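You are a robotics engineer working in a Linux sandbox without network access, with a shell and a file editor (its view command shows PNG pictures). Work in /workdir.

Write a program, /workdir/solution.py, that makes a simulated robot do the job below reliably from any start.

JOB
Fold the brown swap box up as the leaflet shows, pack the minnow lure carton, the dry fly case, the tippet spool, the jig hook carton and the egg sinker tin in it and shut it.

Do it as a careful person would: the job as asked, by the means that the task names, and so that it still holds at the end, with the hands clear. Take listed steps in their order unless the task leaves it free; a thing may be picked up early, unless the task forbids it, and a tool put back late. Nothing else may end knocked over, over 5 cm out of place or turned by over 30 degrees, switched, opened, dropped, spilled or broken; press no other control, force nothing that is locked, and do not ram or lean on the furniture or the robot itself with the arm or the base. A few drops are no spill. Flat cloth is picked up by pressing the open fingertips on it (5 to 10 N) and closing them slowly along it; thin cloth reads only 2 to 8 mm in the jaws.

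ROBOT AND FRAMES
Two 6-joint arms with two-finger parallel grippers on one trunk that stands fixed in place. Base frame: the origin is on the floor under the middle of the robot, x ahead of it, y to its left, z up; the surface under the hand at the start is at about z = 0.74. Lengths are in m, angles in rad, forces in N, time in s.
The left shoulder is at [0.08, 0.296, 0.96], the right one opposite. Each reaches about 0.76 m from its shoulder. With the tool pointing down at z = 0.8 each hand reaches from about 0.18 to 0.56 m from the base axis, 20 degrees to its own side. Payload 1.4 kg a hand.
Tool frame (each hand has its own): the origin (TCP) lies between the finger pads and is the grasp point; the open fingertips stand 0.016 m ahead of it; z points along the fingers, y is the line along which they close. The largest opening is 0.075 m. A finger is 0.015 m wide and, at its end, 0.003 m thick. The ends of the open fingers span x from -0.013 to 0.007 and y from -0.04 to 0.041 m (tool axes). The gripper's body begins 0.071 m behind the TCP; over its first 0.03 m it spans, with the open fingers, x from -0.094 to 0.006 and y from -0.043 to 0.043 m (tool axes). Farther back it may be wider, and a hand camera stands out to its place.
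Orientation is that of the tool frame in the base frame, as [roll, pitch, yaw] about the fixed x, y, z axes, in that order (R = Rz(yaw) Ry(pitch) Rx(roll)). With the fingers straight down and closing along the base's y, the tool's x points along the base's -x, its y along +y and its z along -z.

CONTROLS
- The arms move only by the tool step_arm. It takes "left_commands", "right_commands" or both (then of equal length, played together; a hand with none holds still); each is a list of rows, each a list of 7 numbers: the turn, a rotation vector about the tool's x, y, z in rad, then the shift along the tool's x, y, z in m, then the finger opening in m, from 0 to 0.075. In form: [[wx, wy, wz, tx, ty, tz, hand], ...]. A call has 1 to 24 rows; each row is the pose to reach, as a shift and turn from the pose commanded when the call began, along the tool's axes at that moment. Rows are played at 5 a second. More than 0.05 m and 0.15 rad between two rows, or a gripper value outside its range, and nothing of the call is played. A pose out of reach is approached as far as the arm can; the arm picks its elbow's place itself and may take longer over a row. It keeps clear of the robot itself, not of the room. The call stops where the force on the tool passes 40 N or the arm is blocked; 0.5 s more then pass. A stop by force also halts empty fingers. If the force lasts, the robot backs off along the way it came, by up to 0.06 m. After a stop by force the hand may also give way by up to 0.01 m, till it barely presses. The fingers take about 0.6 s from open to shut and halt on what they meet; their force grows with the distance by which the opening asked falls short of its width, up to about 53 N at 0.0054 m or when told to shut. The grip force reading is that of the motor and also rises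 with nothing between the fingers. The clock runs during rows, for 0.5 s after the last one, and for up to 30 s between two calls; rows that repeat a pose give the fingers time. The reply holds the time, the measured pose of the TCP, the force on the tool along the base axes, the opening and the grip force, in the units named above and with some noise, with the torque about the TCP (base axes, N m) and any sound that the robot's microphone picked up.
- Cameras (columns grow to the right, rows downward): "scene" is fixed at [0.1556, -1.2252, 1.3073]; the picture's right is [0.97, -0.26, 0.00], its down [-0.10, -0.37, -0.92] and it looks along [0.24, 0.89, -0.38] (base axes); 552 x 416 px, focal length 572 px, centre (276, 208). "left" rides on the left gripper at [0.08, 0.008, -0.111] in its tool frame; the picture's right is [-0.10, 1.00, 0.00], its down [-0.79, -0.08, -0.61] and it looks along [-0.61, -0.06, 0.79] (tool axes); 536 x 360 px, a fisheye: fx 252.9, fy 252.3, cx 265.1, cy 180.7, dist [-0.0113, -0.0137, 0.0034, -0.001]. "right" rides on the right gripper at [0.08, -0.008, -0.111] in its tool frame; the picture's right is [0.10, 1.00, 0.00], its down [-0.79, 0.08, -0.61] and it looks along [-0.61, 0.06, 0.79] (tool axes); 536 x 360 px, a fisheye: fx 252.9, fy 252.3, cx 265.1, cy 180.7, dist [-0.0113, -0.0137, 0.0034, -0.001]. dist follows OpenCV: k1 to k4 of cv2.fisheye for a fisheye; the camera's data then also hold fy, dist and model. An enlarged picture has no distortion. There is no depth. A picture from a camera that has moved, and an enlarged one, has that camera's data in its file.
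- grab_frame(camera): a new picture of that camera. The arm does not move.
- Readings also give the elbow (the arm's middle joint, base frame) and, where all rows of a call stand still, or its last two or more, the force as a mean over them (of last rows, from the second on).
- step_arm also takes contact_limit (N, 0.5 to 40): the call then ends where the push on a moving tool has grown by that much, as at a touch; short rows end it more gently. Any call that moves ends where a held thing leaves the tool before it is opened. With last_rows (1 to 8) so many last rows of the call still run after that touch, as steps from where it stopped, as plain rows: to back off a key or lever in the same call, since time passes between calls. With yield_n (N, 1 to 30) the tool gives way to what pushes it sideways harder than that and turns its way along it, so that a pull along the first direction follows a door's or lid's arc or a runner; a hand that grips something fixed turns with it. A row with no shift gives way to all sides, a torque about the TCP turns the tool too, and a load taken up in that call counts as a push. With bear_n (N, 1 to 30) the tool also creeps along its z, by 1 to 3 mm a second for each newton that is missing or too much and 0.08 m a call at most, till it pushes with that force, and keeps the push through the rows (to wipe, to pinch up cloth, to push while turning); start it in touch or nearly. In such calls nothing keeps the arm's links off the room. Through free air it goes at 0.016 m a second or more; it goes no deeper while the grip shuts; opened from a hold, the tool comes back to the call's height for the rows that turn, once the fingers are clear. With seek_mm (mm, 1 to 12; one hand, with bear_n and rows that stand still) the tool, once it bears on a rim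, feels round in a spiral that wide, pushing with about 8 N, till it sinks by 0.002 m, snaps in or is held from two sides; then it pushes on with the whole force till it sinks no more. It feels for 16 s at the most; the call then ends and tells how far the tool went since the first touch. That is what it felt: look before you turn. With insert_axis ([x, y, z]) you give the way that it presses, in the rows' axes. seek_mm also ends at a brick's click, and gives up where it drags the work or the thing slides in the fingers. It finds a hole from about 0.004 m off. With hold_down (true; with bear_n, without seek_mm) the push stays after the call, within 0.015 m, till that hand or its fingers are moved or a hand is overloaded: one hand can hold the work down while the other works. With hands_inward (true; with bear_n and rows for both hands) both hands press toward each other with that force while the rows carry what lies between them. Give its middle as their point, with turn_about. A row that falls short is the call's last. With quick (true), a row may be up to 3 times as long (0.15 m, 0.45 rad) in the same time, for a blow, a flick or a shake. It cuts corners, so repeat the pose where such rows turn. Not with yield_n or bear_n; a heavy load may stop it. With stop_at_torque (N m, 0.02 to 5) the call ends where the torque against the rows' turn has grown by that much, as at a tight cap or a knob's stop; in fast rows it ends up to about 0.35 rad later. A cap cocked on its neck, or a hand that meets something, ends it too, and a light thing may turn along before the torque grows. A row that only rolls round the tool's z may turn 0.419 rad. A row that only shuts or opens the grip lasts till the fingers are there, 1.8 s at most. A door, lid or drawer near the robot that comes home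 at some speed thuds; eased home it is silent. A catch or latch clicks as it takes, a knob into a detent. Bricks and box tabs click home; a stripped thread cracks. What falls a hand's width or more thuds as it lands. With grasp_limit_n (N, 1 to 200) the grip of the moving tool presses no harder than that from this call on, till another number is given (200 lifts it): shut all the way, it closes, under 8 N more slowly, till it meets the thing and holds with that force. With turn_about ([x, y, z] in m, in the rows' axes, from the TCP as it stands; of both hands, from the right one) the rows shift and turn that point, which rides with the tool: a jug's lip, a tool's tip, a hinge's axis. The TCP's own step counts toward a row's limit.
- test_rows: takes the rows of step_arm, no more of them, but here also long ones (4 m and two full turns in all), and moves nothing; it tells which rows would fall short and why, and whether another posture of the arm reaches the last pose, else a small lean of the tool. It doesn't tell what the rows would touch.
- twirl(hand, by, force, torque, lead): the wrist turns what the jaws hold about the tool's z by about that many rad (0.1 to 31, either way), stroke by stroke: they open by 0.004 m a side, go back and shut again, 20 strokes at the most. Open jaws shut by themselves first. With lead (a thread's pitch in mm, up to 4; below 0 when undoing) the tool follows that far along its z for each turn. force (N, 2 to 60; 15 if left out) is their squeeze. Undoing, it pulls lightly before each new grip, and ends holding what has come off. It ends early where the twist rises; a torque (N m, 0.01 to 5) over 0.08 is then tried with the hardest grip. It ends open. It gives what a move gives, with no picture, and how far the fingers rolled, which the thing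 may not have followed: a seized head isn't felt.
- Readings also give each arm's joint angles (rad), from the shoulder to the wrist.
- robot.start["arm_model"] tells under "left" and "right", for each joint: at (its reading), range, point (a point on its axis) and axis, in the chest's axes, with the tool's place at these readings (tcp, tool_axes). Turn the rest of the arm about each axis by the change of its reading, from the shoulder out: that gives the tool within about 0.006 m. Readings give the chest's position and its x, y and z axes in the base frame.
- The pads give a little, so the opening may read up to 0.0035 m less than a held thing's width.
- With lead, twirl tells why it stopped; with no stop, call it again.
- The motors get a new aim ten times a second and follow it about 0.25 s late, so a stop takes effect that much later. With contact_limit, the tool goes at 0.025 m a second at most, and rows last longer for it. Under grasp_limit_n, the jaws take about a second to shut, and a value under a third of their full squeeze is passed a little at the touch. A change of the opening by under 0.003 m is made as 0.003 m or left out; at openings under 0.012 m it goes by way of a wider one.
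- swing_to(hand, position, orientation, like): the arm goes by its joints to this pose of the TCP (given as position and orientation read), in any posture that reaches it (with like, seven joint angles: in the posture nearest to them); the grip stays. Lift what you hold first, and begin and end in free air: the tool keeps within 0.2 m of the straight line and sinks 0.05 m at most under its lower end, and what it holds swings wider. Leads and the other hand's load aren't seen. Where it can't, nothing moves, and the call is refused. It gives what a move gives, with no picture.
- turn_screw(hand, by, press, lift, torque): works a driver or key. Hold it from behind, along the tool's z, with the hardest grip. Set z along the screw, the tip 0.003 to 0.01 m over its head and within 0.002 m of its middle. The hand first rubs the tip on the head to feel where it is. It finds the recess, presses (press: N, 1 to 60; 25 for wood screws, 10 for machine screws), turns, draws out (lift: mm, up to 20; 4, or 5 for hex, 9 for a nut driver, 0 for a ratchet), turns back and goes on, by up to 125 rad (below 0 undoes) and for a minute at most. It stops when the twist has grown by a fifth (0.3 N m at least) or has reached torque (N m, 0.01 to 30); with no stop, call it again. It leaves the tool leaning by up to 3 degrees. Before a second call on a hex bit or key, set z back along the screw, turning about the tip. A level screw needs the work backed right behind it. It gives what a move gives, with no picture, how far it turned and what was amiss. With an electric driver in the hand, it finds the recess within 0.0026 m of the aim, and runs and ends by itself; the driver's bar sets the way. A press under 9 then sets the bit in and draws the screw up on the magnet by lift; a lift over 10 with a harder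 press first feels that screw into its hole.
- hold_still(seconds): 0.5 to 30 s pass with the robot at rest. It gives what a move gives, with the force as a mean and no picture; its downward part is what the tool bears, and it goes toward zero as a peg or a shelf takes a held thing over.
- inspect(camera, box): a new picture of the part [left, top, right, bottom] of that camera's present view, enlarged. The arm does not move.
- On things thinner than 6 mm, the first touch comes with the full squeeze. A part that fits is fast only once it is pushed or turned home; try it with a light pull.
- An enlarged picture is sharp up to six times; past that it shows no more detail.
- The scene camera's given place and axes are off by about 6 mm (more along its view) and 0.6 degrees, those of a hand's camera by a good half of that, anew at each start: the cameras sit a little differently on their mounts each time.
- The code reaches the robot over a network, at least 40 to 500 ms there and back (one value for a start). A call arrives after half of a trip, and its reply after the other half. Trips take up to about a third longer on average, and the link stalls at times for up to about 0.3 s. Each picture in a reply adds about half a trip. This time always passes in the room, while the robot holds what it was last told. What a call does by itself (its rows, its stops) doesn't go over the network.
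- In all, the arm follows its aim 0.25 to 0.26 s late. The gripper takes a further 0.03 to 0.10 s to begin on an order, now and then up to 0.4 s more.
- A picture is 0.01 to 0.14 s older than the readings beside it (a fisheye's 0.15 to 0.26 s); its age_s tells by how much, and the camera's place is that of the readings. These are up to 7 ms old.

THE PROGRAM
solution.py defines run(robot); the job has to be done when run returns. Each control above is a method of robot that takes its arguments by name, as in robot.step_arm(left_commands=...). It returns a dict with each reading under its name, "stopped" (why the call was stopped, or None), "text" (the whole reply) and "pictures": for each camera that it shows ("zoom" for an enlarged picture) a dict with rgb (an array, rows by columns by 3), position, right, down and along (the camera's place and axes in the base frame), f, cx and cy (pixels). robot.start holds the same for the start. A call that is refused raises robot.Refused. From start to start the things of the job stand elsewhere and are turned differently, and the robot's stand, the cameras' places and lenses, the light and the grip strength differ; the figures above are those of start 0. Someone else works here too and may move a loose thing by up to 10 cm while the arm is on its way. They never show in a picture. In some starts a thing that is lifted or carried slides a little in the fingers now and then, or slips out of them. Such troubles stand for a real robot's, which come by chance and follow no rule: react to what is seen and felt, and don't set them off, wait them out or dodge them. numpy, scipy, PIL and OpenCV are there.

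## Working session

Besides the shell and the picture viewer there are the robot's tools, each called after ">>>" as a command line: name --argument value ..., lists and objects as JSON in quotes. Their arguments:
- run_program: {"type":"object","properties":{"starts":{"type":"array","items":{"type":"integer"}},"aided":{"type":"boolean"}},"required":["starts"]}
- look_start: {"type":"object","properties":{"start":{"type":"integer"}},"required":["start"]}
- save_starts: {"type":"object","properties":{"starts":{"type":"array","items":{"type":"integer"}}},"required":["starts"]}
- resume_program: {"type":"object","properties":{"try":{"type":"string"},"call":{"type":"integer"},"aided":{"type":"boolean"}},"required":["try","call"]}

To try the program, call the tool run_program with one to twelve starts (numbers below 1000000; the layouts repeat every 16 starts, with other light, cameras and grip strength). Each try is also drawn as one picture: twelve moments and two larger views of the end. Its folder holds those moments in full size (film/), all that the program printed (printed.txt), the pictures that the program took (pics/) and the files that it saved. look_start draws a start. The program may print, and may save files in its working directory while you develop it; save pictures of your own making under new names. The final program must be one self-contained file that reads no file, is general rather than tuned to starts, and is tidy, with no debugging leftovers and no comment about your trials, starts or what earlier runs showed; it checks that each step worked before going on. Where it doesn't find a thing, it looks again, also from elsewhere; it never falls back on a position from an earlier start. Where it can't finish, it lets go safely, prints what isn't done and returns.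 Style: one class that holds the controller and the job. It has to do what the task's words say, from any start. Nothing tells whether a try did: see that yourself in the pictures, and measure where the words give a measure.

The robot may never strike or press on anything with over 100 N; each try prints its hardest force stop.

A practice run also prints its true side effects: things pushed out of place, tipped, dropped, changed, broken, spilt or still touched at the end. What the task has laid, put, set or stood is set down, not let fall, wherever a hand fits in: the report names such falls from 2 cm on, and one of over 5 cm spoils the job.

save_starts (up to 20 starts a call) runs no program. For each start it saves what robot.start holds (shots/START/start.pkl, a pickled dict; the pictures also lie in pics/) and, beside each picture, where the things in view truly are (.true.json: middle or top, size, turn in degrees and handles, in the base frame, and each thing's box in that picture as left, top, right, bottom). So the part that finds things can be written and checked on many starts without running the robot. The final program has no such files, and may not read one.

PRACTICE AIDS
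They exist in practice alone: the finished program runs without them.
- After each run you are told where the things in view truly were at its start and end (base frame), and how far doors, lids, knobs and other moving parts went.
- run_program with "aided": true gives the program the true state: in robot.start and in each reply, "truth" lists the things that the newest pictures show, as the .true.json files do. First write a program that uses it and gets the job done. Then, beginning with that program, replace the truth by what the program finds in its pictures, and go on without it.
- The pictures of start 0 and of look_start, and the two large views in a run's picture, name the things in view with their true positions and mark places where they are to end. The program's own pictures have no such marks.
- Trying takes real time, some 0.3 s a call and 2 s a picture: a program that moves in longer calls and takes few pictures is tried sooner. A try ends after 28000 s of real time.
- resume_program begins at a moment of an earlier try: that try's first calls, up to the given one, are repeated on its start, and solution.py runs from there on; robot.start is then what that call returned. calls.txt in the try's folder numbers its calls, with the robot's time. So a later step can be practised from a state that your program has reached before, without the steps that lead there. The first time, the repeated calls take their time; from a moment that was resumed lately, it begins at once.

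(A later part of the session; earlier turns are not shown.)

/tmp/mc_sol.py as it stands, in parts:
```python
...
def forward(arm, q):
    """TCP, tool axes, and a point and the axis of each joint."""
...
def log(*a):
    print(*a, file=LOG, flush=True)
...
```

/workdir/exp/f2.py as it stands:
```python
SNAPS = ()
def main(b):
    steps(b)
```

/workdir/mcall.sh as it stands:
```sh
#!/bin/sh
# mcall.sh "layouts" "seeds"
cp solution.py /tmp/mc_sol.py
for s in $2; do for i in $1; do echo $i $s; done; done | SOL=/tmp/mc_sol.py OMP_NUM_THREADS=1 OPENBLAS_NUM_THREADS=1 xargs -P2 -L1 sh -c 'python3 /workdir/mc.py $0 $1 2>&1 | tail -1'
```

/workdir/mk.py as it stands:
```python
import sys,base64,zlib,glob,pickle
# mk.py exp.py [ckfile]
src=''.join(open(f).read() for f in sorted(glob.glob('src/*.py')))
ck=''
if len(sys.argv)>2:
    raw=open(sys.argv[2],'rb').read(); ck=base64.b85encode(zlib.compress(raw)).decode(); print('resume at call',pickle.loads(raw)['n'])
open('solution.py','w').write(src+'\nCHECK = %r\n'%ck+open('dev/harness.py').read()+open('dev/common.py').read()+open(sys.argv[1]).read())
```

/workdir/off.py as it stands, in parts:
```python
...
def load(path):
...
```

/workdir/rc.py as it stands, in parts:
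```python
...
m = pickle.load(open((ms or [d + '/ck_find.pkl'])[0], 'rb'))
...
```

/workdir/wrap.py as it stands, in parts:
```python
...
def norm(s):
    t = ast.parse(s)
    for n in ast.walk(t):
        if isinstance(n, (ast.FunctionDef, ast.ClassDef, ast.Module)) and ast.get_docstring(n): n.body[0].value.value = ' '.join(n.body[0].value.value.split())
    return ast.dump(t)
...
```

```bash
cd /workdir; grep -n "LEAD" src/*.py; python3 rc.py 067 126 281 286 left | cut -c1-200; python3 rc.py 067 142 228 232 left | cut -c1-200; cat > /tmp/t.py <<'EOF'
import pickle, glob, re, numpy as np
ns={}; exec(''.join(open(f).read() for f in sorted(glob.glob('src/*.py'))),ns); globals().update(ns)
out=[]
for d in sorted(glob.glob('runs/06[2-47]_*')):
    try: m=pickle.load(open(d+'/ck_fold_ears.pkl','rb')); recs=pickle.load(open(d+'/recs.pkl','rb'))
    except Exception as e: continue
    ref=set(map(int,re.findall(r"# (\d+) STOP.*blocked",open(d+'/log.txt').read()))); L=[]; prev={}
    for r in recs:
        arm=m['arms'][r[0]]
        if r[7][2]<-19:
            L.append((round(np.linalg.norm(forward(arm,r[1])[0]-forward(arm,r[2])[0])*1e3),np.abs(r[1]-r[2]).max().round(2),float(r[7][2]),d[5:],r[0][0],r[5],'BLOCK' if r[5] in ref else ''))
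    out+=sorted(l for l in L if not l[-1])[-1:]+[l for l in L if l[-1]]
for o in sorted(out)[::-1][:24]: print(*o)
EOF
python3 /tmp/t.py
```

```text
src/a_geo.py:24:LEAD = 0.245
src/b_core.py:149:                give *= LEAD / max(LEAD, np.linalg.norm(forward(arm, q + give)[0] - tcp))
281 tip [ 399.1 -248.     1.8] cmd- [ -8.   5. -20.] z [ 0.31 -0.56 -0.77] yz -33.9 dq [ 5. 28. 10. -3.  0.  2.] F [0.  2.3 1.8] ff [ 0.  0. -1.] gap 0.0
282 tip [ 402.6 -252.8    7.8] cmd- [-109.  177. -180.] z [ 0.32 -0.59 -0.74] yz -36.1 dq [  7. 234.  96. 411. 103. -65.] F [-6.   8.   2.2] ff [  0.   0. -28.] gap 0.0
283 tip [ 404.1 -252.6    8.1] cmd- [-111.  177. -180.] z [ 0.32 -0.59 -0.74] yz -36.2 dq [  9. 232. 101. 408. 103. -67.] F [-0.8  1.5  0.4] ff [  0.   0. -28.] gap 0.0
284 tip [ 403.  -253.7    7.7] cmd- [-0. -0.  0.] z [ 0.32 -0.59 -0.74] yz -36.1 dq [ 0.  0.  0.  0. -2.  0.] F [ 0.6 -0.7 -0.1] ff [0. 0. 0.] gap 0.0
285 tip [ 394.5 -242.5   -9.5] cmd- [ -91.  158. -151.] z [ 0.31 -0.56 -0.77] yz -34.1 dq [-10. 175. 120. 338.  77. -60.] F [ 2.5 -4.8 21.5] ff [  0.    0.  -25.2] gap 0.0
286 tip [ 394.5 -242.5   -9.5] cmd- [ -91.  158. -151.] z [ 0.31 -0.56 -0.77] yz -34.1 dq [-10. 175. 120. 338.  77. -60.] F [ 1.5 -3.6 22.6] ff [  0.    0.  -25.2] gap 0.0
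228 tip [ 406.  -258.8   11.4] cmd- [-101.  175. -182.] z [ 0.32 -0.59 -0.74] yz -36.1 dq [ -4. 224. 113. 383. 105. -60.] F [-5.   7.   2.7] ff [  0.   0. -28.] gap 0.0
229 tip [ 403.  -257.3    9.7] cmd- [ -98.  173. -181.] z [ 0.31 -0.58 -0.75] yz -35.5 dq [ -6. 224. 115. 366. 105. -61.] F [-5.4  8.2  1.8] ff [  0.   0. -28.] gap 0.0
230 tip [ 407.  -254.5    9. ] cmd- [-1. -1.  1.] z [ 0.31 -0.58 -0.75] yz -35.4 dq [ 2.  0. -2.  0.  0.  0.] F [-3.1  5.1  0.7] ff [0. 0. 0.] gap 0.0
231 tip [ 398.4 -245.2   -8. ] cmd- [ -90.  156. -153.] z [ 0.3  -0.55 -0.78] yz -33.5 dq [ -7. 173. 134. 318.  86. -58.] F [ 2.  -4.3 23.5] ff [  0.    0.  -25.2] gap 0.0
232 tip [ 398.2 -245.    -8.5] cmd- [ -90.  156. -153.] z [ 0.29 -0.56 -0.78] yz -33.6 dq [ -6. 172. 134. 318.  90. -58.] F [ 0.7 -3.6 22.8] ff [  0.    0.  -25.2] gap 0.0
266 0.35 -28.0 063_start78 l 219 BLOCK
265 0.41 -28.0 067_start126 l 283 
265 0.39 -28.0 067_start142 l 303 BLOCK
264 0.41 -28.0 067_start126 l 282 BLOCK
264 0.34 -28.0 063_start78 l 220 
262 0.38 -28.0 067_start142 l 228 BLOCK
262 0.37 -28.0 067_start142 l 304 
261 0.38 -28.0 067_start126 l 357 BLOCK
234 0.29 -28.0 064_start94 l 255 
233 0.33 -28.0 067_start174 l 253 
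232 0.31 -28.0 067_start158 l 305 
232 0.3 -28.0 062_start62 l 265 
208 0.26 -28.0 064_start88 l 262 
208 0.25 -28.0 064_start60 l 257 
207 0.25 -28.0 064_start87 l 283 
207 0.23 -28.0 063_start71 l 242 
206 0.24 -28.0 062_start56 l 282 
206 0.23 -28.0 063_start60 l 262 
205 0.22 -28.0 064_start81 l 280 
204 0.22 -28.0 064_start73 l 259 
204 0.21 -28.0 063_start65 l 357 
203 0.23 -28.0 062_start49 l 242 
203 0.22 -28.0 063_start73 l 446 
202 0.23 -28.0 063_start57 l 265 
```

```bash
cd /workdir; sed -i 's/^LEAD = 0.245/LEAD = 0.22/' src/a_geo.py && sed -n 14,44p src/a_geo.py && python3 mk.py exp/f2.py && sh mcall.sh "14 3" "1"
```

```text
HANDS = ("left", "right")
OTHER = {"left": "right", "right": "left"}
JOINTS = [0, 1, 3, 4, 5, 6]
TABLE = 0.74
CARD = 0.003
BOARD = 0.008
HEADROOM = 0.04
TIP = 0.016
OPEN = 0.075
ELBOW = 0.46
LEAD = 0.22
CARRY = 0.078
YAWS = (0, -10, 10, -20, 20, -30, 30)
GENTLE = 8
AJAR = 68
DOWN = np.diag([-1.0, 1.0, -1.0])
UP = np.array([0.0, 0.0, 1.0])
STIFFNESS = np.array([80.0, 80.0, 80.0, 10.0, 10.0, 10.0])


def vec(*v):
    return np.array(v, float)


PARK = {"left": vec(0.3, 0.4, 0.98), "right": vec(0.3, -0.45, 0.98)}
PLATFORM = np.array([[-0.3, -0.425, 0.79], [0.165, 0.425, 0.862]])
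EASEL = vec(0.84, 0, -0.54)
BOARD_MIDDLE = vec(0, 0.315, 0)
FINGER_BALLS = 14
AGREEING = 0.58

3 1 OK  463  | 
14 1 OK  519  | 
```

>>> run_program --starts '[190,206,151,153,154,146,145,152,156,147,149,157]'

```text
start 190: the program ran to its end; ended at 1539 s after 897 calls; force stops 0; side effects: none; picture: runs/068_start190/film.png
truly, at the start (base frame, m): brown swap box middle [0.45, -0.29, 0.741], turned -180.0 degrees; minnow lure carton middle [0.566, 0.007, 0.76], turned -100.0 degrees; brown swap box inside top [0.45, -0.292, 0.743], turned -180.0 degrees; dry fly case middle [0.488, 0.06, 0.757], turned -100.0 degrees; tippet spool middle [0.401, -0.023, 0.757], turned 109.0 degrees; jig hook carton middle [0.473, -0.031, 0.757], turned -100.0 degrees; egg sinker tin middle [0.313, 0.052, 0.755], turned 3.0 degrees; brown swap box right front ear middle [0.327, -0.185, 0.741], turned to -0.0 degrees (shut 90.0, open 0.0); brown swap box right side middle [0.327, -0.29, 0.741], turned to 0.0 degrees (shut 90.0, open 0.0); brown swap box front wall middle [0.45, -0.187, 0.741], turned to -0.0 degrees (shut 90.0, open 0.0); swap goods board middle [0.462, 0.024, 0.744], turned -100.0 degrees; brown swap box wall top middle [0.45, -0.162, 0.741], turned to -0.0 degrees (shut 90.0, open 0.0); brown swap box inner wall middle [0.45, -0.138, 0.741], turned to 0.0 degrees (shut 90.0, open 0.0); brown swap box right back ear middle [0.327, -0.393, 0.741], turned to 0.0 degrees (shut 90.0, open 0.0); brown swap box back wall middle [0.45, -0.394, 0.741], turned to -0.0 degrees (shut 90.0, open 0.0); brown swap box left front ear middle [0.573, -0.185, 0.741], turned to -0.0 degrees (shut 90.0, open 0.0)
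truly, at the end (base frame, m): brown swap box middle [0.352, -0.218, 0.741], turned 162.0 degrees; brown swap box inside top [0.351, -0.22, 0.743], turned 162.0 degrees; brown swap box back wall middle [0.326, -0.297, 0.763], turned to 87.0 degrees (shut 90.0, open 0.0); brown swap box right back ear middle [0.254, -0.269, 0.763], turned to 89.3 degrees (shut 90.0, open 0.0); brown swap box lid middle [0.35, -0.225, 0.784], turned to 93.0 degrees (shut 90.0, open 0.0); brown swap box left lid wing middle [0.443, -0.252, 0.768], turned to 88.0 degrees (shut 90.0, open 0.0); brown swap box right lid wing middle [0.258, -0.192, 0.768], turned to 87.6 degrees (shut 90.0, open 0.0); brown swap box left side middle [0.449, -0.25, 0.763], turned to 89.1 degrees (shut 90.0, open 0.0); brown swap box right side middle [0.255, -0.186, 0.763], turned to 89.4 degrees (shut 90.0, open 0.0); brown swap box wall top middle [0.376, -0.143, 0.785], turned to 81.0 degrees (shut 90.0, open 0.0); brown swap box lid flap middle [0.374, -0.151, 0.767], turned to 86.5 degrees (shut 90.0, open 0.0); brown swap box inner wall middle [0.375, -0.147, 0.764], turned to 97.9 degrees (shut 90.0, open 0.0); brown swap box front wall middle [0.377, -0.14, 0.763], turned to 89.4 degrees (shut 90.0, open 0.0); brown swap box right front ear middle [0.305, -0.12, 0.763], turned to 89.5 degrees (shut 90.0, open 0.0)
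truly, parts that move: brown swap box right front ear turns from 90 (shut) to 0 (open) degrees: -0 at the start, -14 to 159.2 on the way, 89.5 at the end; brown swap box right side turns from 90 (shut) to 0 (open) degrees: 0 at the start, 0 to 141 on the way, 89.4 at the end; brown swap box front wall turns from 90 (shut) to 0 (open) degrees: -0 at the start, -1.5 to 90.9 on the way, 89.4 at the end; brown swap box wall top turns from 90 (shut) to 0 (open) degrees: -0 at the start, -0.1 to 96.4 on the way, 81 at the end; brown swap box inner wall turns from 90 (shut) to 0 (open) degrees: 0 at the start, 0 to 106.6 on the way, 97.9 at the end; brown swap box right back ear turns from 90 (shut) to 0 (open) degrees: 0 at the start, -13.9 to 144.1 on the way, 89.3 at the end; brown swap box back wall turns from 90 (shut) to 0 (open) degrees: -0 at the start, -0.2 to 90.6 on the way, 87 at the end; brown swap box left front ear turns from 90 (shut) to 0 (open) degrees: -0 at the start, -27.9 to 154.9 on the way, 89.5 at the end

start 206: the program ran to its end; ended at 1510 s after 887 calls; force stops 0; side effects: none; picture: runs/068_start206/film.png
truly, at the start (base frame, m): brown swap box middle [0.45, -0.29, 0.741], turned -180.0 degrees; minnow lure carton middle [0.566, 0.007, 0.76], turned -100.0 degrees; brown swap box inside top [0.45, -0.292, 0.743], turned -180.0 degrees; dry fly case middle [0.488, 0.06, 0.757], turned -100.0 degrees; tippet spool middle [0.401, -0.023, 0.757], turned 109.0 degrees; jig hook carton middle [0.473, -0.031, 0.757], turned -100.0 degrees; egg sinker tin middle [0.313, 0.052, 0.755], turned 3.0 degrees; brown swap box right side middle [0.327, -0.29, 0.741], turned to 0.0 degrees (shut 90.0, open 0.0); brown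 swap box right front ear middle [0.327, -0.185, 0.741], turned to -0.0 degrees (shut 90.0, open 0.0); brown swap box right back ear middle [0.327, -0.393, 0.741], turned to 0.0 degrees (shut 90.0, open 0.0); brown swap box front wall middle [0.45, -0.187, 0.741], turned to -0.0 degrees (shut 90.0, open 0.0); brown swap box wall top middle [0.45, -0.162, 0.741], turned to -0.0 degrees (shut 90.0, open 0.0); brown swap box inner wall middle [0.45, -0.138, 0.741], turned to 0.0 degrees (shut 90.0, open 0.0); brown swap box back wall middle [0.45, -0.394, 0.741], turned to -0.0 degrees (shut 90.0, open 0.0); brown swap box right lid wing middle [0.337, -0.494, 0.741], turned to 0.0 degrees (shut 90.0, open 0.0); brown swap box left side middle [0.573, -0.29, 0.741], turned to 0.0 degrees (shut 90.0, open 0.0)
truly, at the end (base frame, m): brown swap box middle [0.349, -0.219, 0.741], turned 163.0 degrees; brown swap box inside top [0.348, -0.22, 0.743], turned 163.0 degrees; brown swap box back wall middle [0.324, -0.297, 0.763], turned to 87.0 degrees (shut 90.0, open 0.0); brown swap box lid middle [0.347, -0.225, 0.784], turned to 93.0 degrees (shut 90.0, open 0.0); brown swap box right lid wing middle [0.254, -0.193, 0.768], turned to 87.9 degrees (shut 90.0, open 0.0); brown swap box left side middle [0.446, -0.249, 0.763], turned to 89.1 degrees (shut 90.0, open 0.0); brown swap box right side middle [0.252, -0.188, 0.763], turned to 91.0 degrees (shut 90.0, open 0.0); brown swap box wall top middle [0.372, -0.144, 0.785], turned to 81.6 degrees (shut 90.0, open 0.0); brown swap box lid flap middle [0.37, -0.152, 0.767], turned to 86.5 degrees (shut 90.0, open 0.0); brown swap box inner wall middle [0.371, -0.147, 0.764], turned to 97.3 degrees (shut 90.0, open 0.0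); brown swap box front wall middle [0.373, -0.14, 0.763], turned to 89.4 degrees (shut 90.0, open 0.0); brown swap box right front ear middle [0.302, -0.122, 0.762], turned to 89.6 degrees (shut 90.0, open 0.0)
truly, parts that move: brown swap box right side turns from 90 (shut) to 0 (open) degrees: 0 at the start, 0 to 141 on the way, 91 at the end; brown swap box right front ear turns from 90 (shut) to 0 (open) degrees: -0 at the start, -13.9 to 158.5 on the way, 89.6 at the end; brown swap box right back ear turns from 90 (shut) to 0 (open) degrees: 0 at the start, -13.9 to 142.3 on the way, 89.4 at the end; brown swap box front wall turns from 90 (shut) to 0 (open) degrees: -0 at the start, -1.5 to 90.9 on the way, 89.4 at the end; brown swap box wall top turns from 90 (shut) to 0 (open) degrees: -0 at the start, -0.2 to 98.2 on the way, 81.6 at the end; brown swap box inner wall turns from 90 (shut) to 0 (open) degrees: 0 at the start, 0 to 108.4 on the way, 97.3 at the end; brown swap box back wall turns from 90 (shut) to 0 (open) degrees: -0 at the start, -0.2 to 90.6 on the way, 87 at the end; brown swap box right lid wing turns from 90 (shut) to 0 (open) degrees: 0 at the start, -1 to 147.3 on the way, 87.9 at the end

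start 151: the program ran to its end; ended at 1437 s after 793 calls; force stops 0; side effects: none; picture: runs/068_start151/film.png
truly, at the start (base frame, m): brown swap box middle [0.35, -0.24, 0.741], turned -180.0 degrees; minnow lure carton middle [0.454, 0.071, 0.76], turned -95.0 degrees; brown swap box inside top [0.35, -0.242, 0.743], turned -180.0 degrees; dry fly case middle [0.372, 0.118, 0.757], turned -95.0 degrees; tippet spool middle [0.208, 0.151, 0.756], turned -29.0 degrees; jig hook carton middle [0.365, 0.027, 0.757], turned -95.0 degrees; egg sinker tin middle [0.294, -0.01, 0.758], turned 167.0 degrees; swap goods board middle [0.349, 0.08, 0.744], turned -95.0 degrees; brown swap box front wall middle [0.35, -0.137, 0.741], turned to -0.0 degrees (shut 90.0, open 0.0); brown swap box wall top middle [0.35, -0.112, 0.741], turned to -0.0 degrees (shut 90.0, open 0.0); brown swap box inner wall middle [0.35, -0.088, 0.741], turned to 0.0 degrees (shut 90.0, open 0.0); brown swap box left front ear middle [0.473, -0.135, 0.741], turned to -0.0 degrees (shut 90.0, open 0.0); brown swap box right front ear middle [0.227, -0.135, 0.741], turned to -0.0 degrees (shut 90.0, open 0.0); brown swap box left side middle [0.473, -0.24, 0.741], turned to 0.0 degrees (shut 90.0, open 0.0); brown swap box right side middle [0.227, -0.24, 0.741], turned to 0.0 degrees (shut 90.0, open 0.0); brown swap box back wall middle [0.35, -0.344, 0.741], turned to -0.0 degrees (shut 90.0, open 0.0)
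truly, at the end (base frame, m): brown swap box middle [0.382, -0.165, 0.741], turned 172.0 degrees; brown swap box inside top [0.382, -0.167, 0.743], turned 172.0 degrees; brown swap box back wall middle [0.37, -0.247, 0.763], turned to 87.0 degrees (shut 90.0, open 0.0); brown swap box right back ear middle [0.294, -0.231, 0.763], turned to 89.3 degrees (shut 90.0, open 0.0); brown swap box lid middle [0.381, -0.172, 0.785], turned to 92.8 degrees (shut 90.0, open 0.0); brown swap box right lid wing middle [0.285, -0.155, 0.768], turned to 87.7 degrees (shut 90.0, open 0.0); brown swap box right side middle [0.281, -0.15, 0.763], turned to 89.2 degrees (shut 90.0, open 0.0); brown swap box left side middle [0.483, -0.18, 0.763], turned to 89.1 degrees (shut 90.0, open 0.0); swap goods board middle [0.349, 0.08, 0.744], turned -95.0 degrees; box leaflet middle [0.651, -0.261, 0.873], turned -97.0 degrees; brown swap box wall top middle [0.394, -0.087, 0.785], turned to 81.3 degrees (shut 90.0, open 0.0); brown swap box lid flap middle [0.392, -0.096, 0.768], turned to 86.6 degrees (shut 90.0, open 0.0); brown swap box inner wall middle [0.393, -0.091, 0.764], turned to 97.7 degrees (shut 90.0, open 0.0); brown swap box right front ear middle [0.32, -0.076, 0.763], turned to 89.5 degrees (shut 90.0, open 0.0); brown swap box front wall middle [0.394, -0.084, 0.763], turned to 89.4 degrees (shut 90.0, open 0.0)
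truly, parts that move: brown swap box front wall turns from 90 (shut) to 0 (open) degrees: -0 at the start, -1.3 to 90.9 on the way, 89.4 at the end; brown swap box wall top turns from 90 (shut) to 0 (open) degrees: -0 at the start, -0.1 to 97.5 on the way, 81.3 at the end; brown swap box inner wall turns from 90 (shut) to 0 (open) degrees: 0 at the start, 0 to 106.4 on the way, 97.7 at the end; brown swap box left front ear turns from 90 (shut) to 0 (open) degrees: -0 at the start, -24.3 to 153.6 on the way, 89.5 at the end; brown swap box right front ear turns from 90 (shut) to 0 (open) degrees: -0 at the start, -12.8 to 155.7 on the way, 89.5 at the end; brown swap box left side turns from 90 (shut) to 0 (open) degrees: 0 at the start, 0 to 144.7 on the way, 89.1 at the end; brown swap box right side turns from 90 (shut) to 0 (open) degrees: 0 at the start, 0 to 140.5 on the way, 89.2 at the end; brown swap box back wall turns from 90 (shut) to 0 (open) degrees: -0 at the start, -0 to 90.7 on the way, 87 at the end

start 153: the program ran to its end; ended at 1855 s after 858 calls; force stops 1, the hardest at 40 N; side effects: none; picture: runs/068_start153/film.png
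truly, at the start (base frame, m): brown swap box middle [0.35, -0.24, 0.741], turned -180.0 degrees; minnow lure carton middle [0.462, 0.062, 0.76], turned -98.0 degrees; brown swap box inside top [0.35, -0.242, 0.743], turned -180.0 degrees; dry fly case middle [0.383, 0.114, 0.757], turned -98.0 degrees; tippet spool middle [0.227, 0.169, 0.756], turned 90.0 degrees; jig hook carton middle [0.371, 0.023, 0.757], turned -98.0 degrees; egg sinker tin middle [0.216, 0.003, 0.758], turned 136.0 degrees; swap goods board middle [0.358, 0.077, 0.744], turned -98.0 degrees; brown swap box front wall middle [0.35, -0.137, 0.741], turned to -0.0 degrees (shut 90.0, open 0.0); brown swap box wall top middle [0.35, -0.112, 0.741], turned to -0.0 degrees (shut 90.0, open 0.0); brown swap box inner wall middle [0.35, -0.088, 0.741], turned to 0.0 degrees (shut 90.0, open 0.0); brown swap box left front ear middle [0.473, -0.135, 0.741], turned to -0.0 degrees (shut 90.0, open 0.0); brown swap box right front ear middle [0.227, -0.135, 0.741], turned to -0.0 degrees (shut 90.0, open 0.0); brown swap box left side middle [0.473, -0.24, 0.741], turned to 0.0 degrees (shut 90.0, open 0.0); brown swap box right side middle [0.227, -0.24, 0.741], turned to 0.0 degrees (shut 90.0, open 0.0); brown swap box back wall middle [0.35, -0.344, 0.741], turned to -0.0 degrees (shut 90.0, open 0.0)
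truly, at the end (base frame, m): brown swap box middle [0.401, -0.205, 0.741], turned 163.0 degrees; brown swap box inside top [0.401, -0.207, 0.743], turned 163.0 degrees; brown swap box back wall middle [0.378, -0.284, 0.763], turned to 87.0 degrees (shut 90.0, open 0.0); brown swap box right back ear middle [0.305, -0.258, 0.763], turned to 89.3 degrees (shut 90.0, open 0.0); brown swap box lid middle [0.399, -0.212, 0.784], turned to 93.0 degrees (shut 90.0, open 0.0); brown swap box right lid wing middle [0.306, -0.182, 0.768], turned to 87.8 degrees (shut 90.0, open 0.0); brown swap box right side middle [0.304, -0.176, 0.763], turned to 89.1 degrees (shut 90.0, open 0.0); brown swap box left side middle [0.499, -0.234, 0.763], turned to 89.1 degrees (shut 90.0, open 0.0); brown swap box wall top middle [0.424, -0.13, 0.785], turned to 81.1 degrees (shut 90.0, open 0.0); brown swap box lid flap middle [0.421, -0.138, 0.767], turned to 86.5 degrees (shut 90.0, open 0.0); brown swap box inner wall middle [0.422, -0.134, 0.764], turned to 97.8 degrees (shut 90.0, open 0.0); brown swap box right front ear middle [0.352, -0.109, 0.763], turned to 89.5 degrees (shut 90.0, open 0.0); brown swap box front wall middle [0.425, -0.127, 0.763], turned to 89.4 degrees (shut 90.0, open 0.0); swap goods board middle [0.358, 0.077, 0.744], turned -98.0 degrees; box leaflet middle [0.666, -0.287, 0.873], turned -85.0 degrees
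truly, parts that move: brown swap box front wall turns from 90 (shut) to 0 (open) degrees: -0 at the start, -0.8 to 90.8 on the way, 89.4 at the end; brown swap box wall top turns from 90 (shut) to 0 (open) degrees: -0 at the start, -0 to 96.7 on the way, 81.1 at the end; brown swap box inner wall turns from 90 (shut) to 0 (open) degrees: 0 at the start, 0 to 106.4 on the way, 97.8 at the end; brown swap box left front ear turns from 90 (shut) to 0 (open) degrees: -0 at the start, -25.5 to 153.1 on the way, 89.5 at the end; brown swap box right front ear turns from 90 (shut) to 0 (open) degrees: -0 at the start, -10.4 to 156.9 on the way, 89.5 at the end; brown swap box left side turns from 90 (shut) to 0 (open) degrees: 0 at the start, 0 to 145.1 on the way, 89.1 at the end; brown swap box right side turns from 90 (shut) to 0 (open) degrees: 0 at the start, 0 to 139.3 on the way, 89.1 at the end; brown swap box back wall turns from 90 (shut) to 0 (open) degrees: -0 at the start, -0.1 to 90.7 on the way, 87 at the end

start 154: the program ran to its end; ended at 1720 s after 937 calls; force stops 1, the hardest at 40 N; side effects: none; picture: runs/068_start154/film.png
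truly, at the start (base frame, m): brown swap box middle [0.35, -0.19, 0.741], turned -180.0 degrees; minnow lure carton middle [0.455, 0.13, 0.76], turned -90.0 degrees; brown swap box inside top [0.35, -0.192, 0.743], turned -180.0 degrees; dry fly case middle [0.37, 0.17, 0.757], turned -90.0 degrees; tippet spool middle [0.452, 0.041, 0.757], turned 84.0 degrees; jig hook carton middle [0.37, 0.078, 0.757], turned -90.0 degrees; egg sinker tin middle [0.266, 0.142, 0.758], turned 81.0 degrees; swap goods board middle [0.35, 0.13, 0.744], turned -90.0 degrees; brown swap box front wall middle [0.35, -0.087, 0.741], turned to -0.0 degrees (shut 90.0, open 0.0); brown swap box right side middle [0.227, -0.19, 0.741], turned to 0.0 degrees (shut 90.0, open 0.0); brown swap box wall top middle [0.35, -0.062, 0.741], turned to -0.0 degrees (shut 90.0, open 0.0); brown swap box right front ear middle [0.227, -0.085, 0.741], turned to -0.0 degrees (shut 90.0, open 0.0); brown swap box inner wall middle [0.35, -0.038, 0.741], turned to 0.0 degrees (shut 90.0, open 0.0); brown swap box back wall middle [0.35, -0.294, 0.741], turned to -0.0 degrees (shut 90.0, open 0.0); brown swap box right back ear middle [0.227, -0.293, 0.741], turned to 0.0 degrees (shut 90.0, open 0.0); brown swap box left side middle [0.473, -0.19, 0.741], turned to 0.0 degrees (shut 90.0, open 0.0)
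truly, at the end (base frame, m): brown swap box middle [0.393, -0.169, 0.741], turned 173.0 degrees; brown swap box inside top [0.393, -0.17, 0.743], turned 173.0 degrees; brown swap box back wall middle [0.383, -0.251, 0.763], turned to 87.0 degrees (shut 90.0, open 0.0); brown swap box right back ear middle [0.307, -0.237, 0.763], turned to 89.3 degrees (shut 90.0, open 0.0); brown swap box lid middle [0.393, -0.176, 0.785], turned to 92.8 degrees (shut 90.0, open 0.0); brown swap box right lid wing middle [0.296, -0.16, 0.768], turned to 87.4 degrees (shut 90.0, open 0.0); brown swap box right side middle [0.293, -0.156, 0.763], turned to 89.6 degrees (shut 90.0, open 0.0); swap goods board middle [0.35, 0.13, 0.744], turned -90.0 degrees; brown swap box left side middle [0.494, -0.182, 0.763], turned to 89.1 degrees (shut 90.0, open 0.0); brown swap box wall top middle [0.404, -0.091, 0.785], turned to 79.7 degrees (shut 90.0, open 0.0); brown swap box lid flap middle [0.403, -0.099, 0.768], turned to 86.6 degrees (shut 90.0, open 0.0); box leaflet middle [0.643, -0.231, 0.873], turned -89.0 degrees; brown swap box inner wall middle [0.403, -0.095, 0.765], turned to 99.2 degrees (shut 90.0, open 0.0); brown swap box right front ear middle [0.33, -0.081, 0.763], turned to 89.6 degrees (shut 90.0, open 0.0); brown swap box front wall middle [0.404, -0.088, 0.763], turned to 89.4 degrees (shut 90.0, open 0.0)
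truly, parts that move: brown swap box front wall turns from 90 (shut) to 0 (open) degrees: -0 at the start, -1.1 to 91.4 on the way, 89.4 at the end; brown swap box right side turns from 90 (shut) to 0 (open) degrees: 0 at the start, 0 to 142.9 on the way, 89.6 at the end; brown swap box wall top turns from 90 (shut) to 0 (open) degrees: -0 at the start, -0 to 96.7 on the way, 79.7 at the end; brown swap box right front ear turns from 90 (shut) to 0 (open) degrees: -0 at the start, -19.7 to 158.6 on the way, 89.6 at the end; brown swap box inner wall turns from 90 (shut) to 0 (open) degrees: 0 at the start, 0 to 108.6 on the way, 99.2 at the end; brown swap box back wall turns from 90 (shut) to 0 (open) degrees: -0 at the start, -0.1 to 90.6 on the way, 87 at the end; brown swap box right back ear turns from 90 (shut) to 0 (open) degrees: 0 at the start, -19.7 to 152.4 on the way, 89.3 at the end; brown swap box left side turns from 90 (shut) to 0 (open) degrees: 0 at the start, 0 to 141.9 on the way, 89.1 at the end

start 146: the program ran to its end; ended at 1590 s after 806 calls; force stops 1, the hardest at 40 N; side effects: none; picture: runs/068_start146/film.png
truly, at the start (base frame, m): brown swap box middle [0.35, -0.09, 0.741], turned -180.0 degrees; minnow lure carton middle [0.469, 0.232, 0.76], turned -86.0 degrees; brown swap box inside top [0.35, -0.092, 0.743], turned -180.0 degrees; dry fly case middle [0.382, 0.267, 0.757], turned -86.0 degrees; tippet spool middle [0.298, 0.292, 0.757], turned 106.0 degrees; jig hook carton middle [0.388, 0.175, 0.757], turned -86.0 degrees; egg sinker tin middle [0.462, 0.125, 0.755], turned -76.0 degrees; brown swap box front wall middle [0.35, 0.013, 0.741], turned to -0.0 degrees (shut 90.0, open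 0.0); brown swap box right side middle [0.227, -0.09, 0.741], turned to 0.0 degrees (shut 90.0, open 0.0); brown swap box wall top middle [0.35, 0.038, 0.741], turned to -0.0 degrees (shut 90.0, open 0.0); brown swap box back wall middle [0.35, -0.194, 0.741], turned to -0.0 degrees (shut 90.0, open 0.0); brown swap box right front ear middle [0.227, 0.015, 0.741], turned to -0.0 degrees (shut 90.0, open 0.0); swap goods board middle [0.364, 0.225, 0.744], turned -86.0 degrees; brown swap box inner wall middle [0.35, 0.062, 0.741], turned to 0.0 degrees (shut 90.0, open 0.0); brown swap box left side middle [0.473, -0.09, 0.741], turned to 0.0 degrees (shut 90.0, open 0.0); brown swap box right back ear middle [0.227, -0.193, 0.741], turned to 0.0 degrees (shut 90.0, open 0.0)
truly, at the end (base frame, m): brown swap box middle [0.411, -0.118, 0.741], turned 171.0 degrees; brown swap box inside top [0.411, -0.12, 0.743], turned 171.0 degrees; swap goods board middle [0.364, 0.225, 0.744], turned -86.0 degrees; brown swap box back wall middle [0.398, -0.2, 0.763], turned to 87.0 degrees (shut 90.0, open 0.0); brown swap box lid middle [0.41, -0.125, 0.785], turned to 92.7 degrees (shut 90.0, open 0.0); brown swap box right lid wing middle [0.314, -0.107, 0.768], turned to 87.9 degrees (shut 90.0, open 0.0); brown swap box right side middle [0.311, -0.102, 0.763], turned to 90.9 degrees (shut 90.0, open 0.0); brown swap box left side middle [0.512, -0.134, 0.763], turned to 89.0 degrees (shut 90.0, open 0.0)
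truly, parts that move: brown swap box front wall turns from 90 (shut) to 0 (open) degrees: -0 at the start, -0.2 to 91 on the way, 89.4 at the end; brown swap box right side turns from 90 (shut) to 0 (open) degrees: 0 at the start, 0 to 138.1 on the way, 90.9 at the end; brown swap box wall top turns from 90 (shut) to 0 (open) degrees: -0 at the start, -0 to 96.4 on the way, 81.9 at the end; brown swap box back wall turns from 90 (shut) to 0 (open) degrees: -0 at the start, -0 to 90.6 on the way, 87 at the end; brown swap box right front ear turns from 90 (shut) to 0 (open) degrees: -0 at the start, -7.8 to 159.6 on the way, 89.6 at the end; brown swap box inner wall turns from 90 (shut) to 0 (open) degrees: 0 at the start, 0 to 107.5 on the way, 97.1 at the end; brown swap box left side turns from 90 (shut) to 0 (open) degrees: 0 at the start, 0 to 145 on the way, 89 at the end; brown swap box right back ear turns from 90 (shut) to 0 (open) degrees: 0 at the start, -7.8 to 151.1 on the way, 89.4 at the end

start 145: the program ran to its end; ended at 1613 s after 872 calls; force stops 0; side effects: none; picture: runs/068_start145/film.png
truly, at the start (base frame, m): brown swap box middle [0.5, -0.24, 0.741], turned -180.0 degrees; minnow lure carton middle [0.605, 0.08, 0.76], turned -90.0 degrees; brown swap box inside top [0.5, -0.242, 0.743], turned -180.0 degrees; dry fly case middle [0.52, 0.12, 0.757], turned -90.0 degrees; tippet spool middle [0.373, 0.18, 0.756], turned 121.0 degrees; jig hook carton middle [0.52, 0.028, 0.757], turned -90.0 degrees; egg sinker tin middle [0.409, 0.077, 0.758], turned -174.0 degrees; brown swap box right front ear middle [0.377, -0.135, 0.741], turned to -0.0 degrees (shut 90.0, open 0.0); brown swap box right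 side middle [0.377, -0.24, 0.741], turned to 0.0 degrees (shut 90.0, open 0.0); brown swap box wall top middle [0.5, -0.112, 0.741], turned to -0.0 degrees (shut 90.0, open 0.0); brown swap box inner wall middle [0.5, -0.088, 0.741], turned to 0.0 degrees (shut 90.0, open 0.0); brown swap box front wall middle [0.5, -0.137, 0.741], turned to -0.0 degrees (shut 90.0, open 0.0); brown swap box right back ear middle [0.377, -0.343, 0.741], turned to 0.0 degrees (shut 90.0, open 0.0); swap goods board middle [0.5, 0.08, 0.744], turned -90.0 degrees; brown swap box back wall middle [0.5, -0.344, 0.741], turned to -0.0 degrees (shut 90.0, open 0.0)
truly, at the end (base frame, m): brown swap box middle [0.389, -0.173, 0.741], turned 173.0 degrees; brown swap box inside top [0.389, -0.175, 0.743], turned 173.0 degrees; brown swap box back wall middle [0.378, -0.255, 0.763], turned to 87.0 degrees (shut 90.0, open 0.0); brown swap box right back ear middle [0.302, -0.241, 0.763], turned to 89.3 degrees (shut 90.0, open 0.0); brown swap box lid middle [0.388, -0.18, 0.785], turned to 92.8 degrees (shut 90.0, open 0.0); brown swap box right lid wing middle [0.291, -0.165, 0.768], turned to 87.9 degrees (shut 90.0, open 0.0); brown swap box right side middle [0.288, -0.16, 0.763], turned to 89.1 degrees (shut 90.0, open 0.0); brown swap box left side middle [0.49, -0.187, 0.763], turned to 89.1 degrees (shut 90.0, open 0.0); brown swap box wall top middle [0.399, -0.095, 0.785], turned to 82.5 degrees (shut 90.0, open 0.0); brown swap box lid flap middle [0.398, -0.104, 0.768], turned to 86.6 degrees (shut 90.0, open 0.0); brown swap box inner wall middle [0.399, -0.099, 0.764], turned to 96.4 degrees (shut 90.0, open 0.0); brown swap box right front ear middle [0.325, -0.086, 0.763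], turned to 89.5 degrees (shut 90.0, open 0.0); brown swap box front wall middle [0.399, -0.092, 0.763], turned to 89.4 degrees (shut 90.0, open 0.0)
truly, parts that move: brown swap box right front ear turns from 90 (shut) to 0 (open) degrees: -0 at the start, -11.5 to 154.6 on the way, 89.5 at the end; brown swap box right side turns from 90 (shut) to 0 (open) degrees: 0 at the start, 0 to 139.8 on the way, 89.1 at the end; brown swap box wall top turns from 90 (shut) to 0 (open) degrees: -0 at the start, -0.1 to 98.3 on the way, 82.5 at the end; brown swap box inner wall turns from 90 (shut) to 0 (open) degrees: 0 at the start, -2 to 107.9 on the way, 96.4 at the end; brown swap box front wall turns from 90 (shut) to 0 (open) degrees: -0 at the start, -1.4 to 90.8 on the way, 89.4 at the end; brown swap box right back ear turns from 90 (shut) to 0 (open) degrees: 0 at the start, -11.5 to 154.7 on the way, 89.3 at the end; brown swap box back wall turns from 90 (shut) to 0 (open) degrees: -0 at the start, -0 to 90.7 on the way, 87 at the end; brown swap box left side turns from 90 (shut) to 0 (open) degrees: 0 at the start, 0 to 146.2 on the way, 89.1 at the end

start 152: the program ran to its end; ended at 1399 s after 801 calls; force stops 0; side effects: none; picture: runs/068_start152/film.png
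truly, at the start (base frame, m): brown swap box middle [0.5, -0.24, 0.741], turned -180.0 degrees; minnow lure carton middle [0.606, 0.083, 0.76], turned -87.0 degrees; brown swap box inside top [0.5, -0.242, 0.743], turned -180.0 degrees; dry fly case middle [0.519, 0.118, 0.757], turned -87.0 degrees; tippet spool middle [0.438, 0.162, 0.757], turned 106.0 degrees; jig hook carton middle [0.524, 0.027, 0.757], turned -87.0 degrees; egg sinker tin middle [0.459, -0.011, 0.758], turned 98.0 degrees; brown swap box right side middle [0.377, -0.24, 0.741], turned to 0.0 degrees (shut 90.0, open 0.0); brown swap box right front ear middle [0.377, -0.135, 0.741], turned to -0.0 degrees (shut 90.0, open 0.0); brown swap box right back ear middle [0.377, -0.343, 0.741], turned to 0.0 degrees (shut 90.0, open 0.0); brown swap box front wall middle [0.5, -0.137, 0.741], turned to -0.0 degrees (shut 90.0, open 0.0); brown swap box wall top middle [0.5, -0.112, 0.741], turned to -0.0 degrees (shut 90.0, open 0.0); swap goods board middle [0.501, 0.077, 0.744], turned -87.0 degrees; brown swap box inner wall middle [0.5, -0.088, 0.741], turned to 0.0 degrees (shut 90.0, open 0.0); brown swap box back wall middle [0.5, -0.344, 0.741], turned to -0.0 degrees (shut 90.0, open 0.0); brown swap box right lid wing middle [0.387, -0.444, 0.741], turned to 0.0 degrees (shut 90.0, open 0.0)
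truly, at the end (base frame, m): brown swap box middle [0.39, -0.161, 0.741], turned 172.0 degrees; brown swap box inside top [0.39, -0.163, 0.743], turned 172.0 degrees; brown swap box back wall middle [0.378, -0.243, 0.763], turned to 87.0 degrees (shut 90.0, open 0.0); brown swap box right back ear middle [0.303, -0.228, 0.763], turned to 89.4 degrees (shut 90.0, open 0.0); brown swap box lid middle [0.389, -0.168, 0.785], turned to 92.8 degrees (shut 90.0, open 0.0); brown swap box right lid wing middle [0.293, -0.151, 0.768], turned to 87.9 degrees (shut 90.0, open 0.0); brown swap box right side middle [0.29, -0.147, 0.763], turned to 90.6 degrees (shut 90.0, open 0.0); brown swap box left side middle [0.491, -0.176, 0.763], turned to 89.1 degrees (shut 90.0, open 0.0); brown swap box wall top middle [0.401, -0.083, 0.785], turned to 81.7 degrees (shut 90.0, open 0.0); brown swap box lid flap middle [0.4, -0.092, 0.768], turned to 86.6 degrees (shut 90.0, open 0.0); brown swap box inner wall middle [0.401, -0.087, 0.764], turned to 97.2 degrees (shut 90.0, open 0.0); brown swap box front wall middle [0.402, -0.08, 0.763], turned to 89.4 degrees (shut 90.0, open 0.0)
truly, parts that move: brown swap box right side turns from 90 (shut) to 0 (open) degrees: 0 at the start, 0 to 140.8 on the way, 90.6 at the end; brown swap box right front ear turns from 90 (shut) to 0 (open) degrees: -0 at the start, -13.4 to 156.5 on the way, 89.6 at the end; brown swap box right back ear turns from 90 (shut) to 0 (open) degrees: 0 at the start, -13.4 to 152.7 on the way, 89.4 at the end; brown swap box front wall turns from 90 (shut) to 0 (open) degrees: -0 at the start, -1 to 90.9 on the way, 89.4 at the end; brown swap box wall top turns from 90 (shut) to 0 (open) degrees: -0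 at the start, -0 to 98.2 on the way, 81.7 at the end; brown swap box inner wall turns from 90 (shut) to 0 (open) degrees: 0 at the start, 0 to 107.5 on the way, 97.2 at the end; brown swap box back wall turns from 90 (shut) to 0 (open) degrees: -0 at the start, -0 to 90.6 on the way, 87 at the end; brown swap box right lid wing turns from 90 (shut) to 0 (open) degrees: 0 at the start, -1.1 to 147.8 on the way, 87.9 at the end

start 156: the program ran to its end; ended at 1461 s after 790 calls; force stops 0; side effects: none; picture: runs/068_start156/film.png
truly, at the start (base frame, m): brown swap box middle [0.5, -0.24, 0.741], turned -180.0 degrees; minnow lure carton middle [0.605, 0.08, 0.76], turned -90.0 degrees; brown swap box inside top [0.5, -0.242, 0.743], turned -180.0 degrees; dry fly case middle [0.52, 0.12, 0.757], turned -90.0 degrees; tippet spool middle [0.418, 0.174, 0.757], turned -19.0 degrees; jig hook carton middle [0.52, 0.028, 0.757], turned -90.0 degrees; egg sinker tin middle [0.435, 0.091, 0.758], turned -160.0 degrees; brown swap box right front ear middle [0.377, -0.135, 0.741], turned to -0.0 degrees (shut 90.0, open 0.0); brown swap box right side middle [0.377, -0.24, 0.741], turned to 0.0 degrees (shut 90.0, open 0.0); brown swap box front wall middle [0.5, -0.137, 0.741], turned to -0.0 degrees (shut 90.0, open 0.0); brown swap box wall top middle [0.5, -0.112, 0.741], turned to -0.0 degrees (shut 90.0, open 0.0); brown swap box inner wall middle [0.5, -0.088, 0.741], turned to 0.0 degrees (shut 90.0, open 0.0); brown swap box right back ear middle [0.377, -0.343, 0.741], turned to 0.0 degrees (shut 90.0, open 0.0); brown swap box back wall middle [0.5, -0.344, 0.741], turned to -0.0 degrees (shut 90.0, open 0.0); swap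 goods board middle [0.5, 0.08, 0.744], turned -90.0 degrees; brown swap box right lid wing middle [0.387, -0.444, 0.741], turned to 0.0 degrees (shut 90.0, open 0.0)
truly, at the end (base frame, m): brown swap box middle [0.387, -0.172, 0.741], turned 172.0 degrees; brown swap box inside top [0.387, -0.174, 0.743], turned 172.0 degrees; brown swap box back wall middle [0.375, -0.254, 0.763], turned to 87.0 degrees (shut 90.0, open 0.0); brown swap box right back ear middle [0.299, -0.239, 0.763], turned to 89.3 degrees (shut 90.0, open 0.0); brown swap box left back ear middle [0.453, -0.261, 0.763], turned to 89.3 degrees (shut 90.0, open 0.0); brown swap box lid middle [0.386, -0.179, 0.785], turned to 92.7 degrees (shut 90.0, open 0.0); brown swap box right lid wing middle [0.29, -0.162, 0.768], turned to 87.8 degrees (shut 90.0, open 0.0); brown swap box right side middle [0.286, -0.157, 0.763], turned to 89.1 degrees (shut 90.0, open 0.0); brown swap box left lid wing middle [0.483, -0.19, 0.768], turned to 88.0 degrees (shut 90.0, open 0.0); brown swap box left side middle [0.488, -0.186, 0.763], turned to 89.1 degrees (shut 90.0, open 0.0); brown swap box wall top middle [0.398, -0.094, 0.785], turned to 80.1 degrees (shut 90.0, open 0.0); brown swap box lid flap middle [0.397, -0.102, 0.768], turned to 86.7 degrees (shut 90.0, open 0.0); brown swap box inner wall middle [0.398, -0.098, 0.765], turned to 98.8 degrees (shut 90.0, open 0.0); brown swap box right front ear middle [0.324, -0.084, 0.763], turned to 89.5 degrees (shut 90.0, open 0.0); brown swap box front wall middle [0.399, -0.091, 0.763], turned to 89.4 degrees (shut 90.0, open 0.0); brown swap box left front ear middle [0.472, -0.105, 0.763], turned to 89.5 degrees (shut 90.0, open 0.0)
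truly, parts that move: brown swap box right front ear turns from 90 (shut) to 0 (open) degrees: -0 at the start, -13.6 to 152 on the way, 89.5 at the end; brown swap box right side turns from 90 (shut) to 0 (open) degrees: 0 at the start, 0 to 140.9 on the way, 89.1 at the end; brown swap box front wall turns from 90 (shut) to 0 (open) degrees: -0 at the start, -1 to 90.9 on the way, 89.4 at the end; brown swap box wall top turns from 90 (shut) to 0 (open) degrees: -0 at the start, -0 to 96.2 on the way, 80.1 at the end; brown swap box inner wall turns from 90 (shut) to 0 (open) degrees: 0 at the start, 0 to 106.7 on the way, 98.8 at the end; brown swap box right back ear turns from 90 (shut) to 0 (open) degrees: 0 at the start, -13.6 to 151 on the way, 89.3 at the end; brown swap box back wall turns from 90 (shut) to 0 (open) degrees: -0 at the start, -0.4 to 90.6 on the way, 87 at the end; brown swap box right lid wing turns from 90 (shut) to 0 (open) degrees: 0 at the start, -0.5 to 147.1 on the way, 87.8 at the end

start 147: the program ran to its end; ended at 1515 s after 796 calls; force stops 1, the hardest at 40 N; side effects: none; picture: runs/068_start147/film.png
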